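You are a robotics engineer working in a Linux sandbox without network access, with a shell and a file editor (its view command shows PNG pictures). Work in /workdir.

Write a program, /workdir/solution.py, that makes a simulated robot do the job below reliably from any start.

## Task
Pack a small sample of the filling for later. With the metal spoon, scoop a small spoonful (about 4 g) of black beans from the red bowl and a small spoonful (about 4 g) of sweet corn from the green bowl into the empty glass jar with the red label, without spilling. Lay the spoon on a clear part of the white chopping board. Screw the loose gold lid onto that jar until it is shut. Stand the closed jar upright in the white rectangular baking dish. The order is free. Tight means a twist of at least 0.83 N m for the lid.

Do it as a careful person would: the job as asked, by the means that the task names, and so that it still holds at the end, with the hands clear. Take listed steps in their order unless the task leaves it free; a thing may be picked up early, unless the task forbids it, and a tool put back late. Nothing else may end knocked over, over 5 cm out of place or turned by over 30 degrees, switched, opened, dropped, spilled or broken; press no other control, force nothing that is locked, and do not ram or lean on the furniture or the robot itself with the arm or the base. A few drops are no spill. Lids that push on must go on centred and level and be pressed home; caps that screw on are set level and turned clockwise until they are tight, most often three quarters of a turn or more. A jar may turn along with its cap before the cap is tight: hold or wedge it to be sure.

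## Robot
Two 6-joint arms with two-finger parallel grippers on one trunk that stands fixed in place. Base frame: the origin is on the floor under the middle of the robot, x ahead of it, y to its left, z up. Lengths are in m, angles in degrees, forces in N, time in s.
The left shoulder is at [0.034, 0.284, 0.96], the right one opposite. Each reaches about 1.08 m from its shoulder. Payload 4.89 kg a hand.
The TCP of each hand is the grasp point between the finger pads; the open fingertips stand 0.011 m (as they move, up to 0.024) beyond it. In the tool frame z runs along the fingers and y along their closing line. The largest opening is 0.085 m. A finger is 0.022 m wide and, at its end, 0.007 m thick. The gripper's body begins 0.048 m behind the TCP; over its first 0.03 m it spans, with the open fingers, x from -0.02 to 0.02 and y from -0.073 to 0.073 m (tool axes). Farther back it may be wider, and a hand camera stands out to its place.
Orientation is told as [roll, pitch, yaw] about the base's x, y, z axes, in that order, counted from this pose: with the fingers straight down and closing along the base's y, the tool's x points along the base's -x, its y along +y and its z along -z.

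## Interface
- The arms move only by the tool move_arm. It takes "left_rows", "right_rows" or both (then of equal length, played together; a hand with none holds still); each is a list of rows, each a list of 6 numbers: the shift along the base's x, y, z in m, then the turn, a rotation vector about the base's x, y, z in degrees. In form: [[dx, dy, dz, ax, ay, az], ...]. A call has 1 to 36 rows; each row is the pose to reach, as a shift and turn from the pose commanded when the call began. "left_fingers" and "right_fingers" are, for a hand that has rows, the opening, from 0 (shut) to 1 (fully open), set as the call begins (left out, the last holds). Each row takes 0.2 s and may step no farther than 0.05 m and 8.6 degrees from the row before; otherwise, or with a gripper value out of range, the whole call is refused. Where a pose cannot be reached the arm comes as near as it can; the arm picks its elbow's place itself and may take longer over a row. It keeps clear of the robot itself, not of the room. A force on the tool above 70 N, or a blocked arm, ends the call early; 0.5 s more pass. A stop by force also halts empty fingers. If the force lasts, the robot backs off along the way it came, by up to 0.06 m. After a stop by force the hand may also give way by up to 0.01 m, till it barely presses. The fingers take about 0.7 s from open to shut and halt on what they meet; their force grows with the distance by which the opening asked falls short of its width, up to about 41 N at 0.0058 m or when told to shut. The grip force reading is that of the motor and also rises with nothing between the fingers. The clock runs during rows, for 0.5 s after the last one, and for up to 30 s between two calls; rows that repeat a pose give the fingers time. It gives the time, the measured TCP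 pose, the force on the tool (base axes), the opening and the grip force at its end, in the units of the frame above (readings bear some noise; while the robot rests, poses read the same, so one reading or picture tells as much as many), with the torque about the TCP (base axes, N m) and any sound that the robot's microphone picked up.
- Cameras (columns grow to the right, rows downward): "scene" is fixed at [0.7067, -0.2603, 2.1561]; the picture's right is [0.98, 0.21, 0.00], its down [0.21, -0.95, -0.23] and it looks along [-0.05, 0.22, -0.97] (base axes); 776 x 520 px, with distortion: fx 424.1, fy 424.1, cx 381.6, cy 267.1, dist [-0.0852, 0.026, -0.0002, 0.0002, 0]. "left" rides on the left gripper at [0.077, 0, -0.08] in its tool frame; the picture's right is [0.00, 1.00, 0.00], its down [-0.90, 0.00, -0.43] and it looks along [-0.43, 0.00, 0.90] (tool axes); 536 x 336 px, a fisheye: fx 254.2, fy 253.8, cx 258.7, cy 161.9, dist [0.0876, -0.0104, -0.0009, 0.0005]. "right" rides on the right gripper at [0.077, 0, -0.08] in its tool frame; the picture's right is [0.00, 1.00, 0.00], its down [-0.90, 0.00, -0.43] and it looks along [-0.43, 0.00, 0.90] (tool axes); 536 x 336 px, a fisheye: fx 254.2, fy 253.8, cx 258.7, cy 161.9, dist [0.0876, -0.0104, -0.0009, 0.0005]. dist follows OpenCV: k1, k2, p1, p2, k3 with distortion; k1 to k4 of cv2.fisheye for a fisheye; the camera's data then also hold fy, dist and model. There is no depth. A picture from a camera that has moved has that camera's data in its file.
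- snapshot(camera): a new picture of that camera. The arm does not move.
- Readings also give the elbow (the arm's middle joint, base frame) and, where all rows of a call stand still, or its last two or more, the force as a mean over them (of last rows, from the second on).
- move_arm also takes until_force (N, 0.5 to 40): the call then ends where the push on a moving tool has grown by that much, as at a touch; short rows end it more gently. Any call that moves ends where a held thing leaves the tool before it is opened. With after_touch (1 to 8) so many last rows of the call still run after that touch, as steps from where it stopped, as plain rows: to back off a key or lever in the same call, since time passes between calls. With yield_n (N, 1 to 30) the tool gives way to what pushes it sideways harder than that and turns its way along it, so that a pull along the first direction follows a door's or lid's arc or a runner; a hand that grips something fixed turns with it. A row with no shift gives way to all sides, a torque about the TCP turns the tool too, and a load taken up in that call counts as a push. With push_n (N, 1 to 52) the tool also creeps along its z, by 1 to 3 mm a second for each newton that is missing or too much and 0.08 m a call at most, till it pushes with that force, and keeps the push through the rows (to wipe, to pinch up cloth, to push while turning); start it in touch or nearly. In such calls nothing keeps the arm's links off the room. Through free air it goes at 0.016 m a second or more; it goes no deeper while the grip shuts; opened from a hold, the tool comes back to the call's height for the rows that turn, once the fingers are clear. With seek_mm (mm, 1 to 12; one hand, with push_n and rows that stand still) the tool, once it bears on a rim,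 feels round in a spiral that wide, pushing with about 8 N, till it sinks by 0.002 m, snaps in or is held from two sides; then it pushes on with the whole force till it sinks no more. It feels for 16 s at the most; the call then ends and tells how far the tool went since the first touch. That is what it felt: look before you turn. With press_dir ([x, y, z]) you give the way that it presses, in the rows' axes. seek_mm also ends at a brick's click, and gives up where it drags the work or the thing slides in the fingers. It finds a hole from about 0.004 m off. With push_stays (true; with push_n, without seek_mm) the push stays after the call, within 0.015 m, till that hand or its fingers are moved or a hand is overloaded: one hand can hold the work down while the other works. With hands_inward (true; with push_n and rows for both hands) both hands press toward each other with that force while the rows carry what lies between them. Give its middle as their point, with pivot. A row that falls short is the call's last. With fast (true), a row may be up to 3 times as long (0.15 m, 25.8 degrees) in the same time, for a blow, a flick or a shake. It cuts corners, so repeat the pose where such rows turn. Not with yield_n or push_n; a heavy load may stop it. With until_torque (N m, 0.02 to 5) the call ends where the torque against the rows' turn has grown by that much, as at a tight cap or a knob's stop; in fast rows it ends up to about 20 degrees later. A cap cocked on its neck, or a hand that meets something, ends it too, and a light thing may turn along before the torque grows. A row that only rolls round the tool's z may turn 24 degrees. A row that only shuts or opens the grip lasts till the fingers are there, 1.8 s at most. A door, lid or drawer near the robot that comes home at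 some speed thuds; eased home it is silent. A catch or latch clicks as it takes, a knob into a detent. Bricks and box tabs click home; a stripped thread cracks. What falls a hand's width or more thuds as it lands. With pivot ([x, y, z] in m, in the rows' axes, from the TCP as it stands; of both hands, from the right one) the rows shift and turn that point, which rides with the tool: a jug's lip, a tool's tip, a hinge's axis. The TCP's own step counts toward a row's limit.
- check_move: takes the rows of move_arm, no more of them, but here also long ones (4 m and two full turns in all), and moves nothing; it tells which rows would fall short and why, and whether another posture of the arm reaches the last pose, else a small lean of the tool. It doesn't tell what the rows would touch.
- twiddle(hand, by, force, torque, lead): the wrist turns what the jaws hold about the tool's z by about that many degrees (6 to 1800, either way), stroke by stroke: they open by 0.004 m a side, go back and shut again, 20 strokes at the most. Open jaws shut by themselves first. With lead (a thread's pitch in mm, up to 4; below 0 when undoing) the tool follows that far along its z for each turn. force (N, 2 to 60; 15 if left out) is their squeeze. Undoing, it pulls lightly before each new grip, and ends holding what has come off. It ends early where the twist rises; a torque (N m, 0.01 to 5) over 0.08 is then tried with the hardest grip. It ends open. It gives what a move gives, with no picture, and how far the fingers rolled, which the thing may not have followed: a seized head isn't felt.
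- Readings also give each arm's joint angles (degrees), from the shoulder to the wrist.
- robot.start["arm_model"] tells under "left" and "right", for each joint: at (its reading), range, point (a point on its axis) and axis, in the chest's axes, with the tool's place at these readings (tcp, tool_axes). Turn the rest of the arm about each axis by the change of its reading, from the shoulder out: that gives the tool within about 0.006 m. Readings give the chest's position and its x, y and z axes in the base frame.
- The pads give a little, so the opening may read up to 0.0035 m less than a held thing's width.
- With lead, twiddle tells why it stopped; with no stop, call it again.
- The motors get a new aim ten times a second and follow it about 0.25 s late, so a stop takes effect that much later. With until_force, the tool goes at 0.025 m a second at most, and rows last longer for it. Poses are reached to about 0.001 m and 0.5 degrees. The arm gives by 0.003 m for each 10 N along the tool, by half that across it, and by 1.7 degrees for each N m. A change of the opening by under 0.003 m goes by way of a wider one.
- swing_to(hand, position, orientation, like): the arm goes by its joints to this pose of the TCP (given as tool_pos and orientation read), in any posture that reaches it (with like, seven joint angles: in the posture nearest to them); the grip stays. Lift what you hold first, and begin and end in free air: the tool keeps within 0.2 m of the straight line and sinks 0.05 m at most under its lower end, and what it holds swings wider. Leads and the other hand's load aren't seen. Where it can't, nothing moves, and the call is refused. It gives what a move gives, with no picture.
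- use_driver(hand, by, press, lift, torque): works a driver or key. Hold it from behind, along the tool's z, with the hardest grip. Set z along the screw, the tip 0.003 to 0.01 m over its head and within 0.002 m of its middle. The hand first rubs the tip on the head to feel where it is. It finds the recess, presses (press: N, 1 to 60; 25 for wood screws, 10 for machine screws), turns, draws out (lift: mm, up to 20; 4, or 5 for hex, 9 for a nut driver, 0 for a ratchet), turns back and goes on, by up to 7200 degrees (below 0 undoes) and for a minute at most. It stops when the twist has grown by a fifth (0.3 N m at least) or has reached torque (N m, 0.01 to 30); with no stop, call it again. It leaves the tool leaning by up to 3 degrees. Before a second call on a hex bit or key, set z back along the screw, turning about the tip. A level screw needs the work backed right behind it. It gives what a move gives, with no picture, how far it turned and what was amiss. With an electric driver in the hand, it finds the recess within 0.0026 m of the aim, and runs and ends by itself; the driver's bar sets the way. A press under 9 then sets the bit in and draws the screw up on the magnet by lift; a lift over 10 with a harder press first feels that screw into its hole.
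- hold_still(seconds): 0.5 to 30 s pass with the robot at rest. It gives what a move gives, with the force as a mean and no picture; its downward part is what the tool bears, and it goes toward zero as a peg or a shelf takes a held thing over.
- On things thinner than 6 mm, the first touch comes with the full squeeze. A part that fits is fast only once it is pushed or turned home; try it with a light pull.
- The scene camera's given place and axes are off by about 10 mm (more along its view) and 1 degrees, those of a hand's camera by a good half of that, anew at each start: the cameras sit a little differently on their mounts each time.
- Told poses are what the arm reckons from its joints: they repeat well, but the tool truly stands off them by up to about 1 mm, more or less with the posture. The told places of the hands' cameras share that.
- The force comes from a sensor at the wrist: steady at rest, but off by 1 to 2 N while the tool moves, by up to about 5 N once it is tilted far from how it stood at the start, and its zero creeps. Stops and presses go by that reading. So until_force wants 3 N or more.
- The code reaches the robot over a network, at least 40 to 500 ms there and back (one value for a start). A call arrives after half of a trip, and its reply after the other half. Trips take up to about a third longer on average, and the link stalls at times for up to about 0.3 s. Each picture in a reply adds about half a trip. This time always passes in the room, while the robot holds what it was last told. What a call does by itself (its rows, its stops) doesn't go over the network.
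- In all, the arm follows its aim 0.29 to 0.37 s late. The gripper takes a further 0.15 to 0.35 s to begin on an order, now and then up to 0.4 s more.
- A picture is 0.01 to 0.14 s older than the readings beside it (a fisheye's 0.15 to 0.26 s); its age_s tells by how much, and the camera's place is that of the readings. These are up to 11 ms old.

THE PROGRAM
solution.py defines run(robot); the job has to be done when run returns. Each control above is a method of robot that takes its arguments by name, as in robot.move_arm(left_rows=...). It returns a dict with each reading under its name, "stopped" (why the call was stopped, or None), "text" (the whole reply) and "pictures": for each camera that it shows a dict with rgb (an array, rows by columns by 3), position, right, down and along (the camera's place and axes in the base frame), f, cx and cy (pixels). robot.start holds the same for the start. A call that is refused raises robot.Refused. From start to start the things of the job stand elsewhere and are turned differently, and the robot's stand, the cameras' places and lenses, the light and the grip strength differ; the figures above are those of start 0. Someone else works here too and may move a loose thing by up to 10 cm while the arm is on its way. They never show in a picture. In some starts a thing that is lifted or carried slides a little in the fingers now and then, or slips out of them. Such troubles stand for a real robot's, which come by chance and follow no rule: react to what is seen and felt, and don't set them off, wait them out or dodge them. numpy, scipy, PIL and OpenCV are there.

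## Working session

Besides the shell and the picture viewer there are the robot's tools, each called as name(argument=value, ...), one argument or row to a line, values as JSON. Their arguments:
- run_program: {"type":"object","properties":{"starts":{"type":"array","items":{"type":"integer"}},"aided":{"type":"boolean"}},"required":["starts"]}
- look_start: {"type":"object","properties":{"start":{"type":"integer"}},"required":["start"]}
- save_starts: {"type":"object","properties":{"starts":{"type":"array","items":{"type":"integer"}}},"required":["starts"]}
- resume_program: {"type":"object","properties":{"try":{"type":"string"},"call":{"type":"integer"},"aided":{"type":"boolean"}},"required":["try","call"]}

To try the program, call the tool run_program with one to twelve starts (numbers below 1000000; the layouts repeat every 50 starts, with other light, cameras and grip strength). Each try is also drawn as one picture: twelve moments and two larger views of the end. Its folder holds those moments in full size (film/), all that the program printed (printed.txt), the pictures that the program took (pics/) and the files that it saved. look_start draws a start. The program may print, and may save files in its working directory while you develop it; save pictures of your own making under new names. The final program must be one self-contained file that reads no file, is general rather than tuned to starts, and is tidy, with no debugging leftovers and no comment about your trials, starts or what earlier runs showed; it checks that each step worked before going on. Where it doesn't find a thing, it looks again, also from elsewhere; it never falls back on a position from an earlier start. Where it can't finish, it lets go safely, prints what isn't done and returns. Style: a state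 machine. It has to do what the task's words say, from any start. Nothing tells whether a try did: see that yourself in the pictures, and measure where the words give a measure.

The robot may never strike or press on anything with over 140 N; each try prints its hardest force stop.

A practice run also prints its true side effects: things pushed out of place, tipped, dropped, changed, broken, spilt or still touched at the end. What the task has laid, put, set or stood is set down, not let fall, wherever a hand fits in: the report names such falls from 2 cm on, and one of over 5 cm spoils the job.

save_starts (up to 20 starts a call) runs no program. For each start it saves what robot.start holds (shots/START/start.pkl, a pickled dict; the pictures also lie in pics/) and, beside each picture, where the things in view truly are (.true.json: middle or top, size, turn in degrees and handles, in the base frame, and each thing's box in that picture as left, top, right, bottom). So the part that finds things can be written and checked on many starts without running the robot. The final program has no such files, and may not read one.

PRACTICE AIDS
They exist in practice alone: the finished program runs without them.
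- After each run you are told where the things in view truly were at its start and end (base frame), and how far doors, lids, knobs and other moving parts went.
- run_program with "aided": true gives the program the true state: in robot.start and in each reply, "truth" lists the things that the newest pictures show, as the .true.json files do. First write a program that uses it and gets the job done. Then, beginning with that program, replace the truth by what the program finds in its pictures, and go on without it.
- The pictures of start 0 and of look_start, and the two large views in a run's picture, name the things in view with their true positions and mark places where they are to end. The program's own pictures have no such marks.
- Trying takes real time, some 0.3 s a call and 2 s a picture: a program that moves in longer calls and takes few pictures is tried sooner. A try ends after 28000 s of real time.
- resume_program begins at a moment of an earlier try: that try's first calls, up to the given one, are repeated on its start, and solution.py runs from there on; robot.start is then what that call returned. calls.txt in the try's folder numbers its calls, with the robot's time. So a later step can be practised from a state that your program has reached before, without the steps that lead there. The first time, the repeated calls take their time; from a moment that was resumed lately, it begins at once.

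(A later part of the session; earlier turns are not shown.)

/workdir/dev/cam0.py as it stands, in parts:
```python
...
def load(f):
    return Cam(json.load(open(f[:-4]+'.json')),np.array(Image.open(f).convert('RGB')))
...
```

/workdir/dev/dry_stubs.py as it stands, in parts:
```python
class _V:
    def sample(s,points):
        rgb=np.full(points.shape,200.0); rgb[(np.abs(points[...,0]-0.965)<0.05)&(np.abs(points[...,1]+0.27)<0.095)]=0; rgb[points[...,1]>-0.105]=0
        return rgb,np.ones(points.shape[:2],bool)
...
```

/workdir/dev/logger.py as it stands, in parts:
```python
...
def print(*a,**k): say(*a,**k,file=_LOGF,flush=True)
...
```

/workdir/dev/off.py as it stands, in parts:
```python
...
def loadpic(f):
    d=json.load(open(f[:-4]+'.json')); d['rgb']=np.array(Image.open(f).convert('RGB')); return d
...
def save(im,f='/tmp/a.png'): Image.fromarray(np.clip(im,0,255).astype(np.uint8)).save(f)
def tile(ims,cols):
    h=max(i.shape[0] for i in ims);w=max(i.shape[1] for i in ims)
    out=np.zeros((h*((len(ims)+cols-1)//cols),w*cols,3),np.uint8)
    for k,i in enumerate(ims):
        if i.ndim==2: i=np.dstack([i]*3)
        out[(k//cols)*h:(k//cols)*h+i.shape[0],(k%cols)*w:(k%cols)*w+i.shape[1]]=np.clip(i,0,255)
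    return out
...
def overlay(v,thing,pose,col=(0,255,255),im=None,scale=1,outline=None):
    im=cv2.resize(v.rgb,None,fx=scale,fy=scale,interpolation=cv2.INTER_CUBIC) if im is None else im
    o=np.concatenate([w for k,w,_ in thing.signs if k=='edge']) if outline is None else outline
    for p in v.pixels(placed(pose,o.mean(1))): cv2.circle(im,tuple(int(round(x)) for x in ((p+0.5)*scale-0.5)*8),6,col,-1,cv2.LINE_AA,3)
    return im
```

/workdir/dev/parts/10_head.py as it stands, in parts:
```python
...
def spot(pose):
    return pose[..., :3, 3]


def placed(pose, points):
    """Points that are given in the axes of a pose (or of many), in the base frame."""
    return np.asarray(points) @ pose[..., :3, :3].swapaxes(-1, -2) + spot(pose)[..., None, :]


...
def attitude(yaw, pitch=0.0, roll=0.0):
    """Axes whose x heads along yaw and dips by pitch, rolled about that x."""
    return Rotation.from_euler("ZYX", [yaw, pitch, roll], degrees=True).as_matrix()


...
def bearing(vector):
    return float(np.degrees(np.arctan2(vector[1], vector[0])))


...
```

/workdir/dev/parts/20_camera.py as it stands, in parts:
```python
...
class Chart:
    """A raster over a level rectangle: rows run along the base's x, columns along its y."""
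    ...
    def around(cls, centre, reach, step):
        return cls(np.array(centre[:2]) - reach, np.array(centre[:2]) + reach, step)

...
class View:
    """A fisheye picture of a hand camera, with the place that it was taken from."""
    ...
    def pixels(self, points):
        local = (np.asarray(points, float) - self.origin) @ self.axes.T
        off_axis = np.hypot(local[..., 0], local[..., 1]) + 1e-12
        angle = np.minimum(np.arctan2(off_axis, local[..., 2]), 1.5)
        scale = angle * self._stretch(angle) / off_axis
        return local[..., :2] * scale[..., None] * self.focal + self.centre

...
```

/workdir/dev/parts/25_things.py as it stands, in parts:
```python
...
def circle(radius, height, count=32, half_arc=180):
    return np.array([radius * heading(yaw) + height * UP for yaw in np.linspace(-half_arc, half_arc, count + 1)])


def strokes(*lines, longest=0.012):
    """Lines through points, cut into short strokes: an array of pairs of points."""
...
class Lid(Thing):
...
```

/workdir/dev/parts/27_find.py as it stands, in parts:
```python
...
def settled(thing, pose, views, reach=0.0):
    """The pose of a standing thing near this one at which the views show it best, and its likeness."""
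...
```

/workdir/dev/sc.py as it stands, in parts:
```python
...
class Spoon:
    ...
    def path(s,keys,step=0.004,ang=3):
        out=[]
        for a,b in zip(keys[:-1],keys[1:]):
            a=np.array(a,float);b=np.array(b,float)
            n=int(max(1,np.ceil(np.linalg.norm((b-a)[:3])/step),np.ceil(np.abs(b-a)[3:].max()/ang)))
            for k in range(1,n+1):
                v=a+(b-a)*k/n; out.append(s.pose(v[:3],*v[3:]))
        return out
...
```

View /tmp/a.png

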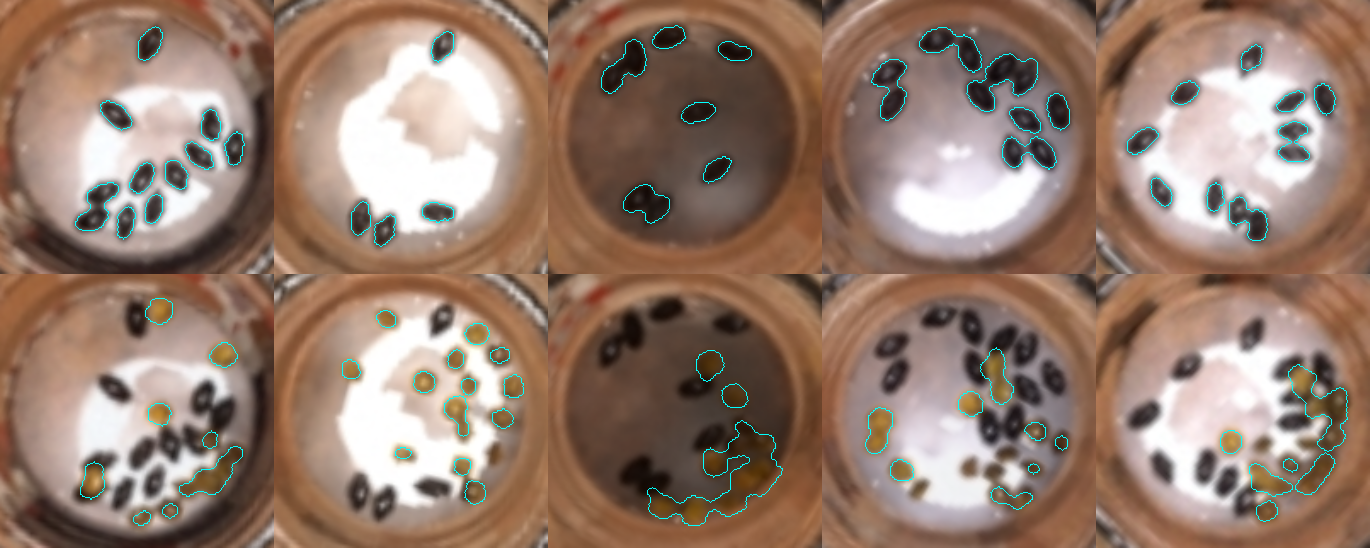

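```bash
cd /workdir; cat > /tmp/t52.py <<'E'
import sys; sys.path.insert(0,'/workdir/dev')
exec(open('/workdir/dev/off.py').read())
def disk(n): return cv2.getStructuringElement(cv2.MORPH_ELLIPSE,(n,n))
def floor_mask(jar_pose,view):
    chart = Chart.around((0,0),0.04,0.0005)
    points = chart.points(0.008)
    inside = np.linalg.norm(points[...,:2],axis=2) < 0.033
    blue = view.sample(placed(jar_pose,points))[0][...,2]+6
    ground=cv2.morphologyEx(blue*inside,cv2.MORPH_CLOSE,disk(31))
    covered = blue < np.minimum(0.62*ground,0.7*np.percentile(blue[inside],60))
    covered=ndimage.binary_opening(ndimage.binary_closing(covered,disk(5))&inside,disk(7))
    return chart,covered
ims=[]
for k,(d,f,l) in enumerate(pickle.load(open('/tmp/injar.pkl','rb'))):
    v=View(loadpic(f),l['hand'],l['err'],l['balls']); P=l['belief']['jar']
    ch,m=floor_mask(P,v)
    im=cv2.resize(v.sample(placed(P,ch.points(0.008)))[0].astype(np.uint8),None,fx=1.7,fy=1.7)
    cs,_=cv2.findContours(cv2.resize(m.astype(np.uint8),None,fx=1.7,fy=1.7),cv2.RETR_LIST,cv2.CHAIN_APPROX_NONE); cv2.drawContours(im,cs,-1,(0,255,255),1)
    print(d,k%2,m.sum()/4-(last if k%2 else 0)); last=m.sum()/4; ims.append(im)
save(tile(ims[0::2]+ims[1::2],5))
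E
python3 /tmp/t52.py 2>&1
```

```text
runs/021_start54 0 444.75
runs/021_start54 1 212.75
runs/021_start55 0 169.5
runs/021_start55 1 332.25
runs/021_start57 0 381.25
runs/021_start57 1 318.0
runs/021_start63 0 539.5
runs/021_start63 1 327.75
runs/015_start52 0 405.0
runs/015_start52 1 261.5
```

View /tmp/a.png

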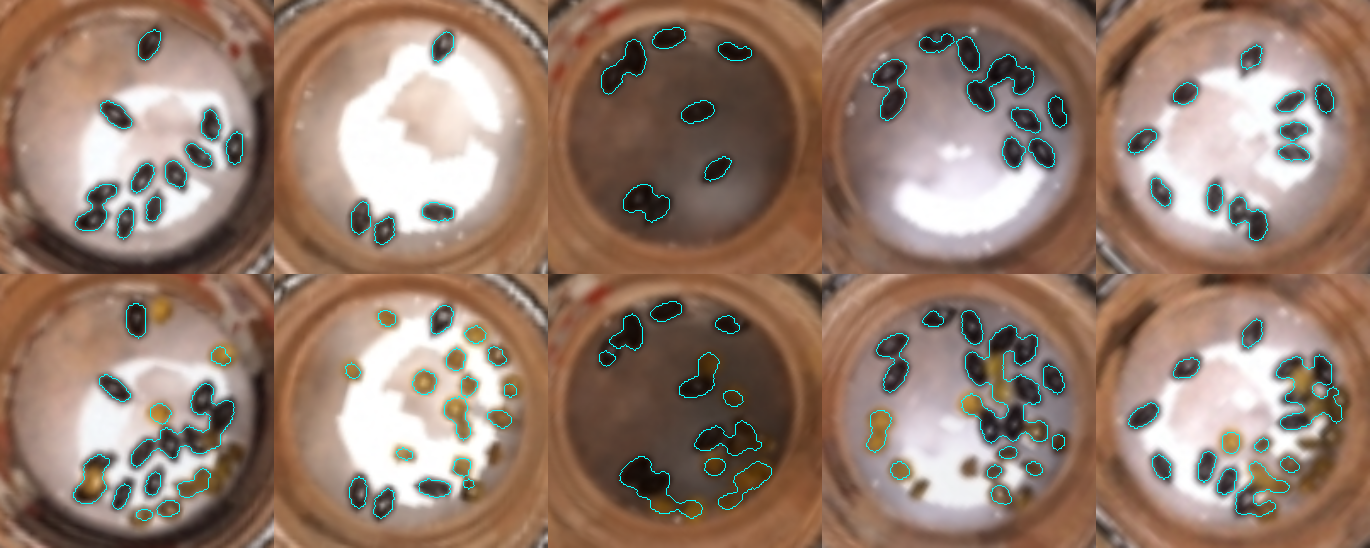

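```bash
cd /workdir; cat > /tmp/t52.py <<'E'
import sys; sys.path.insert(0,'/workdir/dev')
exec(open('/workdir/dev/off.py').read())
def disk(n): return cv2.getStructuringElement(cv2.MORPH_ELLIPSE,(n,n))
def floor_mask(jar_pose,view,filling):
    chart = Chart.around((0,0),0.04,0.0005)
    points = chart.points(0.008)
    inside = np.linalg.norm(points[...,:2],axis=2) < 0.034
    red,green,blue = np.moveaxis(np.log(view.sample(placed(jar_pose,points))[0]+6),2,0)
    sign,least = (-red,0.25) if filling=='black' else (green-blue-0.5*(red-green),0.07)
    sign = (sign-np.percentile(sign[inside],45))*inside
    covered = sign>np.maximum(least,0.42*cv2.dilate(sign,disk(15)))
    covered=ndimage.binary_opening(ndimage.binary_closing(covered,disk(5))&inside,disk(7))
    return chart,covered
ims=[]
for k,(d,f,l) in enumerate(pickle.load(open('/tmp/injar.pkl','rb'))):
    v=View(loadpic(f),l['hand'],l['err'],l['balls']); P=l['belief']['jar']
    ch,m=floor_mask(P,v,'yellow' if k%2 else 'black')
    im=cv2.resize(v.sample(placed(P,ch.points(0.008)))[0].astype(np.uint8),None,fx=1.7,fy=1.7)
    cs,_=cv2.findContours(cv2.resize(m.astype(np.uint8),None,fx=1.7,fy=1.7),cv2.RETR_LIST,cv2.CHAIN_APPROX_NONE); cv2.drawContours(im,cs,-1,(0,255,255),1)
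    print(d,k%2,m.sum()/4, floor_mask(P,v,'black' if k%2 else 'yellow')[1].sum()/4); ims.append(im)
save(tile(ims[0::2]+ims[1::2],5))
E
python3 /tmp/t52.py 2>&1
```

```text
runs/021_start54 0 384.75 241.5
runs/021_start54 1 439.5 587.25
runs/021_start55 0 766.0 0.0
runs/021_start55 1 363.75 744.0
runs/021_start57 0 392.75 48.5
runs/021_start57 1 298.75 507.5
runs/021_start63 0 721.0 235.25
runs/021_start63 1 259.5 616.25
runs/015_start52 0 400.0 47.75
runs/015_start52 1 394.75 747.25
```

View /tmp/a.png

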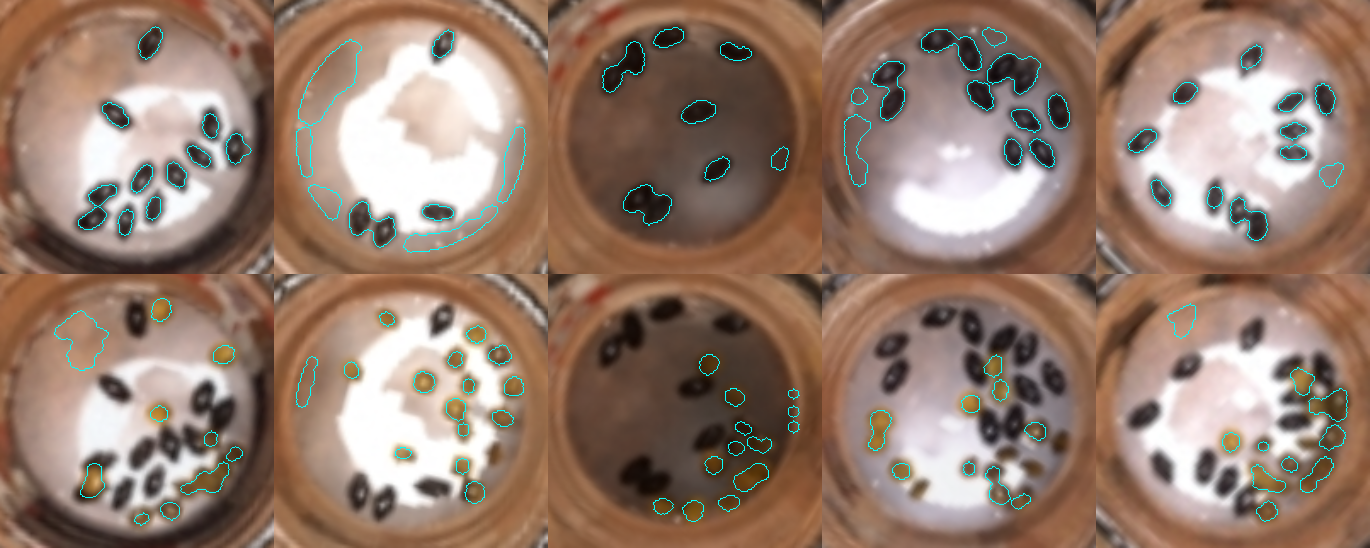

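```bash
cd /workdir; cat /tmp/t44.py; cat > /tmp/t53.py <<'E'
import sys; sys.path.insert(0,'/workdir/dev')
exec(open('/workdir/dev/off.py').read())
D=pickle.load(open('/tmp/lidviews.pkl','rb')); print(len(D))
VS=[(s,View(loadpic(f),l['hand'],l['err'],l['balls']),P) for s,f,l,P in D]
def test(name,lid):
    out=[]
    for s,v,P in VS:
        p,sc=settled(lid,P,[v],0.006); e=(spot(p)-spot(P))@attitude(bearing(v.origin-spot(P)))
        out.append((e[0]*1000,e[1]*1000,sc))
    out=np.array(out); print(name); print(out.T.round(2))
test('old',Lid())
class L2(Lid):
    def flanks(self,eye):
        half_arc=np.degrees(np.arccos(min(self.radius/np.hypot(*eye[:2]),0.9))); facing=attitude(bearing(eye)).T
        return [('edge',strokes(circle(self.radius,0.001,16,0.9*half_arc))@facing,0.4)]
test('arc',L2())
class L3(L2):
    signs=[("edge", strokes(circle(0.0295, 0.0135), circle(0.0242, 0.0145)), 0.8),("yellow", circle(0.026, 0.0145), 0.4), ("yellow", circle(0.046, 0.007), -0.4)]
test('arc+far ring',L3())
ims=[]
for s,v,P in VS[:8]:
    im=overlay(v,Lid(),P,scale=3,outline=np.concatenate([Lid.signs[0][1],L2().flanks((v.origin-spot(P))@P[:3,:3])[0][1]])); c=(v.pixels(spot(P))*3).astype(int); ims.append(im[max(c[1]-170,0):c[1]+170,max(c[0]-170,0):c[0]+170])
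save(tile(ims,4))
E
python3 /tmp/t53.py
```

```text
import sys; sys.path.insert(0,'/workdir/dev')
exec(open('/workdir/dev/off.py').read())
ims=[]; keep=[]
for d in sorted(glob.glob('runs/021*')+glob.glob('runs/017*')):
    vs,log=loadrun(d)
    for v in vs:
        t=[x for x in v.log['truth'] or [] if x['name']=='lid' and x['centre'][0]<0.8]
        if v.tag=='pick_lid' and t and not v.log['right']['held']:
            P=frame(at_height(t[0]['centre'],v.log['counter'])); keep.append((d[-2:],v.file,v.log,P))
            c=v.pixels(spot(P)+0.007*UP).astype(int); im=cv2.resize(v.rgb[c[1]-66:c[1]+66,c[0]-66:c[0]+66],None,fx=3,fy=3,interpolation=cv2.INTER_CUBIC)
            for r,z,col in ((0.0295,0.0135,(0,255,255)),(0.0242,0.0145,(0,0,255)),(0.0305,0.001,(255,0,255))):
                for p in v.pixels(placed(P,circle(r,z,48))): cv2.circle(im,tuple(((p-c+66+0.5)*3).astype(int)),1,col,-1)
            ims.append(im); break
pickle.dump(keep,open('/tmp/lidviews.pkl','wb'))
save(tile(ims,4))
7
old
[[ 1.01  2.8   0.98  3.79  2.99  2.25  4.49]
 [ 0.23 -1.92 -0.54 -0.81 -0.33 -0.02 -0.43]
 [ 1.08  1.08  1.14  1.12  1.11  1.06  1.13]]
arc
[[-1.98 -0.23 -3.77  0.02 -0.51 -1.5   1.8 ]
 [ 0.8  -0.76 -0.33 -0.5  -0.49 -0.49  1.18]
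 [ 1.3   1.32  1.37  1.34  1.33  1.32  1.33]]
arc+far ring
[[-2.02 -0.48 -3.77 -0.23 -0.51 -1.5   1.79]
 [-0.7  -0.76 -0.33 -0.51 -0.49 -0.49  0.93]
 [ 1.17  1.2   1.24  1.22  1.21  1.19  1.2 ]]
```

View /tmp/a.png

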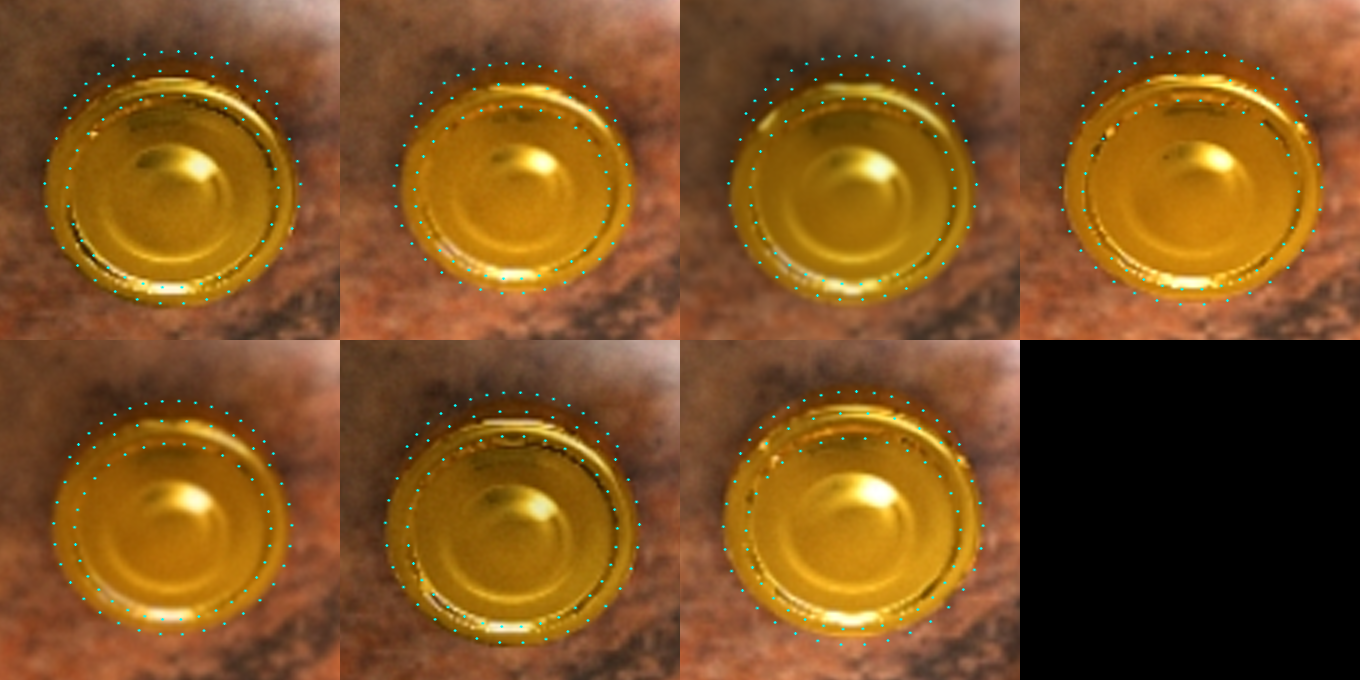

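```bash
cd /workdir; cat > /tmp/t53.py <<'E'
import sys; sys.path.insert(0,'/workdir/dev')
exec(open('/workdir/dev/off.py').read())
D=pickle.load(open('/tmp/lidviews.pkl','rb'))
VS=[(s,View(loadpic(f),l['hand'],l['err'],l['balls']),P) for s,f,l,P in D]; print([(s,round(P[2,3],4)) for s,v,P in VS])
def test(name,lid):
    out=[]
    for s,v,P in VS:
        p,sc=settled(lid,P,[v],0.006); e=(spot(p)-spot(P))@attitude(bearing(v.origin-spot(P)))
        out.append((e[0]*1000,e[1]*1000,sc))
    out=np.array(out); print(name,out[:,0].round(1),'mean %.1f sd %.1f'%(out[:,0].mean(),out[:,0].std()),'side sd %.1f'%out[:,1].std(),'score %.2f'%out[:,2].min())
for w,z,inner,neg in itertools.product((0,0.2,0.4),(0.001,0.003),(0.0242,0.023,None),(0.038,0.046)):
    if w==0 and z>0.002: continue
    class L2(Lid):
        signs=[("edge", strokes(circle(0.0295, 0.0135), *([circle(inner, 0.0145)] if inner else [])), 1-w/2),("yellow", circle(0.026, 0.0145), 0.4), ("yellow", circle(neg, 0.012 if neg<0.04 else 0.007), -0.4)]
        def flanks(self,eye):
            half_arc=np.degrees(np.arccos(min(self.radius/np.hypot(*eye[:2]),0.9))); facing=attitude(bearing(eye)).T
            return [('edge',strokes(circle(self.radius,z,16,0.9*half_arc))@facing,w)]
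    test((w,z,inner,neg),L2())
E
python3 /tmp/t53.py
```

```text
[('57', np.float64(0.9098)), ('58', np.float64(0.909)), ('60', np.float64(0.9094)), ('54', np.float64(0.9084)), ('55', np.float64(0.9095)), ('57', np.float64(0.9101)), ('63', np.float64(0.9098))]
(0, 0.001, 0.0242, 0.038) [1.  2.8 1.  3.8 3.  2.2 4.5] mean 2.6 sd 1.2 side sd 0.6 score 1.06
(0, 0.001, 0.0242, 0.046) [1.  2.8 1.  3.8 3.  2.2 4.5] mean 2.6 sd 1.2 side sd 0.6 score 1.07
(0, 0.001, 0.023, 0.038) [ 1.5  3.1  1.   4.   3.  -0.8  3.2] mean 2.1 sd 1.5 side sd 0.6 score 1.06
(0, 0.001, 0.023, 0.046) [ 1.5  3.1  1.   4.   3.  -0.8  3.2] mean 2.1 sd 1.5 side sd 0.6 score 1.06
(0, 0.001, None, 0.038) [-1.   0.8 -1.2  1.5  1.  -1.2  2.5] mean 0.3 sd 1.4 side sd 0.7 score 1.27
(0, 0.001, None, 0.046) [-1.2  0.8 -1.2  1.5  1.  -1.2  2.5] mean 0.3 sd 1.4 side sd 0.7 score 1.27
(0.2, 0.001, 0.0242, 0.038) [-2.  -0.2 -1.9  1.8  0.7 -1.3  2.5] mean -0.1 sd 1.6 side sd 0.9 score 1.10
(0.2, 0.001, 0.0242, 0.046) [-2.  -0.2 -1.9  1.8  0.7 -1.3  2.5] mean -0.1 sd 1.6 side sd 0.9 score 1.10
(0.2, 0.001, 0.023, 0.038) [-1.5  0.5 -2.   0.8  0.8 -1.3  2.3] mean -0.1 sd 1.4 side sd 0.7 score 1.11
(0.2, 0.001, 0.023, 0.046) [-1.5  0.5 -2.   0.8  0.8 -1.3  2.3] mean -0.1 sd 1.4 side sd 0.7 score 1.11
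(0.2, 0.001, None, 0.038) [-1.2  0.3 -1.5  1.   0.3 -1.5  2.3] mean -0.1 sd 1.3 side sd 0.6 score 1.31
(0.2, 0.001, None, 0.046) [-1.2  0.3 -1.5  1.   0.3 -1.5  2.3] mean -0.1 sd 1.3 side sd 0.6 score 1.31
(0.2, 0.003, 0.0242, 0.038) [-1.5  1.  -0.5  2.   2.  -1.   3.2] mean 0.7 sd 1.7 side sd 0.4 score 1.10
(0.2, 0.003, 0.0242, 0.046) [-1.5  1.  -0.5  2.   2.  -1.   3.2] mean 0.7 sd 1.7 side sd 0.4 score 1.10
(0.2, 0.003, 0.023, 0.038) [-1.2  0.8 -1.5  1.   1.  -1.   2.7] mean 0.3 sd 1.4 side sd 0.7 score 1.12
(0.2, 0.003, 0.023, 0.046) [-1.2  0.8 -1.5  1.   1.  -1.   2.7] mean 0.3 sd 1.4 side sd 0.7 score 1.12
(0.2, 0.003, None, 0.038) [-1.2  0.5 -1.5  1.   0.5 -1.2  2.3] mean 0.1 sd 1.3 side sd 0.6 score 1.32
(0.2, 0.003, None, 0.046) [-1.2  0.5 -1.5  1.   0.5 -1.2  2.3] mean 0.1 sd 1.3 side sd 0.6 score 1.32
(0.4, 0.001, 0.0242, 0.038) [-2.  -0.5 -3.8 -0.2 -0.5 -1.5  1.8] mean -1.0 sd 1.6 side sd 0.6 score 1.18
(0.4, 0.001, 0.0242, 0.046) [-2.  -0.5 -3.8 -0.2 -0.5 -1.5  1.8] mean -1.0 sd 1.6 side sd 0.5 score 1.17
(0.4, 0.001, 0.023, 0.038) [-1.7  0.3 -2.2  0.5  0.  -1.5  2. ] mean -0.4 sd 1.4 side sd 0.7 score 1.18
(0.4, 0.001, 0.023, 0.046) [-1.7  0.3 -2.2  0.5  0.  -1.5  2. ] mean -0.4 sd 1.4 side sd 0.7 score 1.18
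(0.4, 0.001, None, 0.038) [-1.5  0.  -2.   0.5  0.  -1.5  2.3] mean -0.3 sd 1.4 side sd 0.6 score 1.36
(0.4, 0.001, None, 0.046) [-1.5  0.  -2.   0.5  0.  -1.5  2.3] mean -0.3 sd 1.4 side sd 0.6 score 1.36
(0.4, 0.003, 0.0242, 0.038) [-1.5  0.  -3.8  0.8 -0.3 -1.3  2.7] mean -0.5 sd 1.9 side sd 0.2 score 1.18
(0.4, 0.003, 0.0242, 0.046) [-1.8  0.  -3.8  0.8 -0.3 -1.3  2.7] mean -0.5 sd 1.9 side sd 0.2 score 1.18
(0.4, 0.003, 0.023, 0.038) [-1.2  0.5 -2.   0.8  0.5 -1.   2.3] mean -0.0 sd 1.3 side sd 0.6 score 1.19
(0.4, 0.003, 0.023, 0.046) [-1.2  0.5 -2.   0.8  0.5 -1.   2.3] mean -0.0 sd 1.3 side sd 0.6 score 1.19
(0.4, 0.003, None, 0.038) [-1.2  0.3 -1.7  0.8  0.3 -1.2  2.3] mean -0.1 sd 1.3 side sd 0.6 score 1.36
(0.4, 0.003, None, 0.046) [-1.2  0.3 -1.7  0.8  0.3 -1.2  2.3] mean -0.1 sd 1.3 side sd 0.6 score 1.36
```

```bash
cd /workdir; sed -n 1,11p runs/022_start55/trace.txt | cut -c1-290; cat /tmp/t10.py; grep -h "push: lid\|rolled\|== tighten\|== set_lid" runs/021_start54/log.txt runs/021_start63/log.txt | cut -c1-150
```

```text
94 228.2 set_lid right 25 row [ 0.1547  0.3435  0.158   0.0003 -0.157  89.8   ] {} -> [0.702, 0.0436, 1.1195] [-0.1, -0.1, 89.9] F [-0.1, 0.2, -0.1] [-0.02, -0.04, 0.0] gap 0.0608 45.3 
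95 229.9 set_lid right 5 row [-0.0012 -0.0008 -0.0228 -0.     -0.     -0.    ] {} -> [0.7007, 0.0427, 1.0969] [-0.1, -0.2, 89.8] F [-0.3, -0.1, 0.2] [-0.01, -0.04, 0.02] gap 0.0608 45.7 
96 231.8 set_lid right 10 row [ 0.0001  0.0001 -0.0212 -0.1     0.0003  0.1   ] {'until_force': 5} -> [0.7006, 0.0421, 1.0906] [0.0, -0.1, 89.8] F [-0.3, -0.2, 0.2] [0.02, -0.03, 0.0] gap 0.0608 45.6 stopped in row 6 (right hand): the force on the tool changed by as much as was asked; the 
97 238.7 set_lid right 1 row [0. 0. 0. 0. 0. 0.] {'push_n': 15, 'seek_mm': 5} -> [0.7027, 0.0397, 1.0831] [0.1, 0.1, 89.7] F [0.5, -0.3, 0.7] [-0.03, 0.0, 0.0] gap 0.0608 45.6 stopped in row 1 (right hand): it sank and bears again, or is held from two sides; the commanded pose is now the m
98 241.0 set_lid right 8 row [ -0.       0.0005   0.       0.       0.     -45.    ] {'push_n': 6, 'until_torque': 0.5} -> [0.7019, 0.0401, 1.0825] [0.1, 0.1, 45.0] F [-3.3, -0.2, 5.9] [-0.05, 0.04, 0.06] gap 0.0608 45.8 
99 243.3 set_lid right 8 row [  0.0004   0.0004   0.       0.      -0.     -45.    ] {'push_n': 6, 'until_torque': 0.5} -> [0.7016, 0.0415, 1.0821] [0.1, 0.2, -0.2] F [-5.1, 1.2, 4.4] [-0.04, 0.01, 0.06] gap 0.0608 45.6 
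100 245.7 set_lid right 8 row [  0.0005   0.      -0.      -0.0785   0.0003 -44.9999] {'push_n': 6, 'until_torque': 0.5} -> [0.7017, 0.0424, 1.0816] [0.2, 0.1, -45.0] F [-2.9, 5.0, 4.3] [-0.17, 0.0, 0.09] gap 0.0608 45.2 
101 248.0 set_lid right 8 row [  0.0004  -0.0004   0.       0.0555   0.0555 -44.9999] {'push_n': 6, 'until_torque': 0.5} -> [0.703, 0.0424, 1.0811] [0.2, 0.4, -90.1] F [-1.3, 6.9, 5.9] [-0.12, -0.02, 0.06] gap 0.0608 45.4 
102 250.4 tighten right 1 row [0. 0. 0. 0. 0. 0.] {'right_fingers': 1.0} -> [0.7023, 0.0438, 1.0811] [0.2, 0.0, -90.1] F [0.1, -0.1, 0.0] [0.01, 0.01, 0.0] gap 0.0851 0.0 
103 254.0 tighten right 14 row [ 0.0001 -0.0016 -0.     -0.157   0.1573 90.0999] {} -> [0.7043, 0.0387, 1.0786] [0.0, 0.3, -0.4] F [-0.1, -0.1, 0.4] [0.02, -0.01, 0.01] gap 0.0851 0.1 
104 270.5 tighten right 0 row [0] {'hand': 'right', 'by': 720, 'force': 40, 'torque': 1.05, 'lead': 3} -> [0.7027, 0.0416, 1.0796] [-0.3, 0.2, -88.8] F [-0.5, 0.1, -0.1] [-0.03, -0.09, 0.01] gap 0.0736 0.1 the twist at the wrist rose to the torque asked for
import sys,os; sys.path.insert(0,'/workdir/dev')
exec(open('/workdir/dev/off.py').read())
D=dataset(); room=Room(0.91); ch=Chart((0.38,-0.58),(1.1,0.72),0.0025)
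def ev(th,n,views,chart,T,allowed):
    fits=[settled(th,p,views) for p in itertools.islice(filter(allowed,proposals(th,views,chart,0.91)),6)]
    per=360 if n=='spoon' else 180
    ok=lambda p: apart(spot(p),spot(T))<0.01 and (len(th.yaws)==1 or abs((bearing(p[:3,0])-bearing(T[:3,0])+per/2)%per-per/2)<8)
    good=[(s,p,i) for i,(p,s) in enumerate(fits) if ok(p)]; bad=max([(s,tuple(spot(p)[:2].round(2))) for p,s in fits if not ok(p)],default=(0,0))
    if good:
        s,p,i=max(good,key=lambda x:x[0]); return s,bad[0],(spot(p)-spot(T))[:2]*1000,bad[1]
    return -likeness(th,T[None],views)[0],bad[0],np.zeros(2),bad[1]
def report(th,n,tags):
    for tag in tags:
        R=[]
        for k,vs in D.items():
            rm=Room(0.91)
            for m,p in true_things(k).items():
                if m!=n: getattr(rm,m).rest=p@frame((-0.02*(m=='board'),0,0))
            allowed=lambda p: rm.clearance(np.array([[*(spot(p)+UP*0.005),0.0]]))>0.004
            if tag=='survey': views=vs[:8]; T=true_things(k)[n]; chart=ch
            else:
                views=[v for v in vs if v.tag==tag]
                if not views: continue
                t=[x for x in views[0].log['truth'] if NAMES.get(x['name'])==n and (n!='board' or 'top' in x)]
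                if not t: continue
                T=frame(at_height(t[0].get('centre') or t[0]['top'],0.91),attitude(t[0]['yaw'])); chart=Chart.around(spot(T)+[0.01,0.013,0],0.13,0.0025)
            if n=='board': T=T@frame((-0.02,0,0))
            R.append(ev(th,n,views,chart,T,allowed))
        print('  %-5s %-10s'%(n,tag),' '.join('%.2f/%.2f'%r[:2] for r in R),'| err',' '.join('%.1f'%np.hypot(*r[2]) for r in R))
if __name__=='__main__':
  for n in sys.argv[1:]: report(getattr(room,n),n,['survey',n]+['spoon near']*(n=='spoon'))
== set_lid t=226 call=94
  push: lid at -0.0000 [-6.0, 4.8, 8.4] [-0.03, 0.31, -0.09] [3.6 2.5]
  push: lid at 0.0004 [-5.7, 3.7, 6.6] [0.05, 0.23, -0.08] [3.6 2.8]
== set_lid t=281 call=105
  push: lid at 0.0039 [0.9, 1.7, 7.1] [0.06, -0.08, 0.0] [-2.5 -5.4]
  push: lid at 0.0068 [-5.0, -3.1, 7.7] [0.12, 0.09, 0.08] [-0.1 -5.2]
  push: lid at 0.0069 [-7.1, -0.9, 5.7] [0.08, -0.04, 0.05] [-1.3 -5.1]
  push: lid at 0.0067 [-8.4, 1.5, 6.0] [-0.03, -0.05, 0.05] [-1.5 -3.8]
  push: lid at 0.0069 [-6.5, 4.4, 6.8] [-0.1, -0.07, 0.03] [-1.5 -3.1]
  push: lid at 0.0069 [-3.7, 3.6, 5.4] [-0.09, 0.04, 0.02] [-0.5 -2.6]
== tighten t=335 call=117
  rolled 245.0 4 gaps 0.0732 0.074
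== set_lid t=243 call=93
  push: lid at 0.0082 [0.1, -2.1, 5.9] [0.04, 0.05, -0.02] [ 2.2 -4.7]
  push: lid at 0.0085 [-5.2, -0.4, 5.6] [-0.17, -0.22, 0.09] [ 1.  -4.1]
  push: lid at 0.0091 [-6.9, 4.0, 6.0] [-0.44, 0.06, 0.09] [-0.7 -3.2]
  push: lid at 0.0093 [-5.5, 7.4, 4.1] [-0.22, 0.34, 0.09] [-0.4 -1.7]
  push: lid at 0.0103 [-2.6, 11.4, 5.9] [0.16, 0.12, 0.06] [ 1.3 -0.5]
== tighten t=280 call=101
  rolled 80.0 3 gaps 0.0732 0.0748
```

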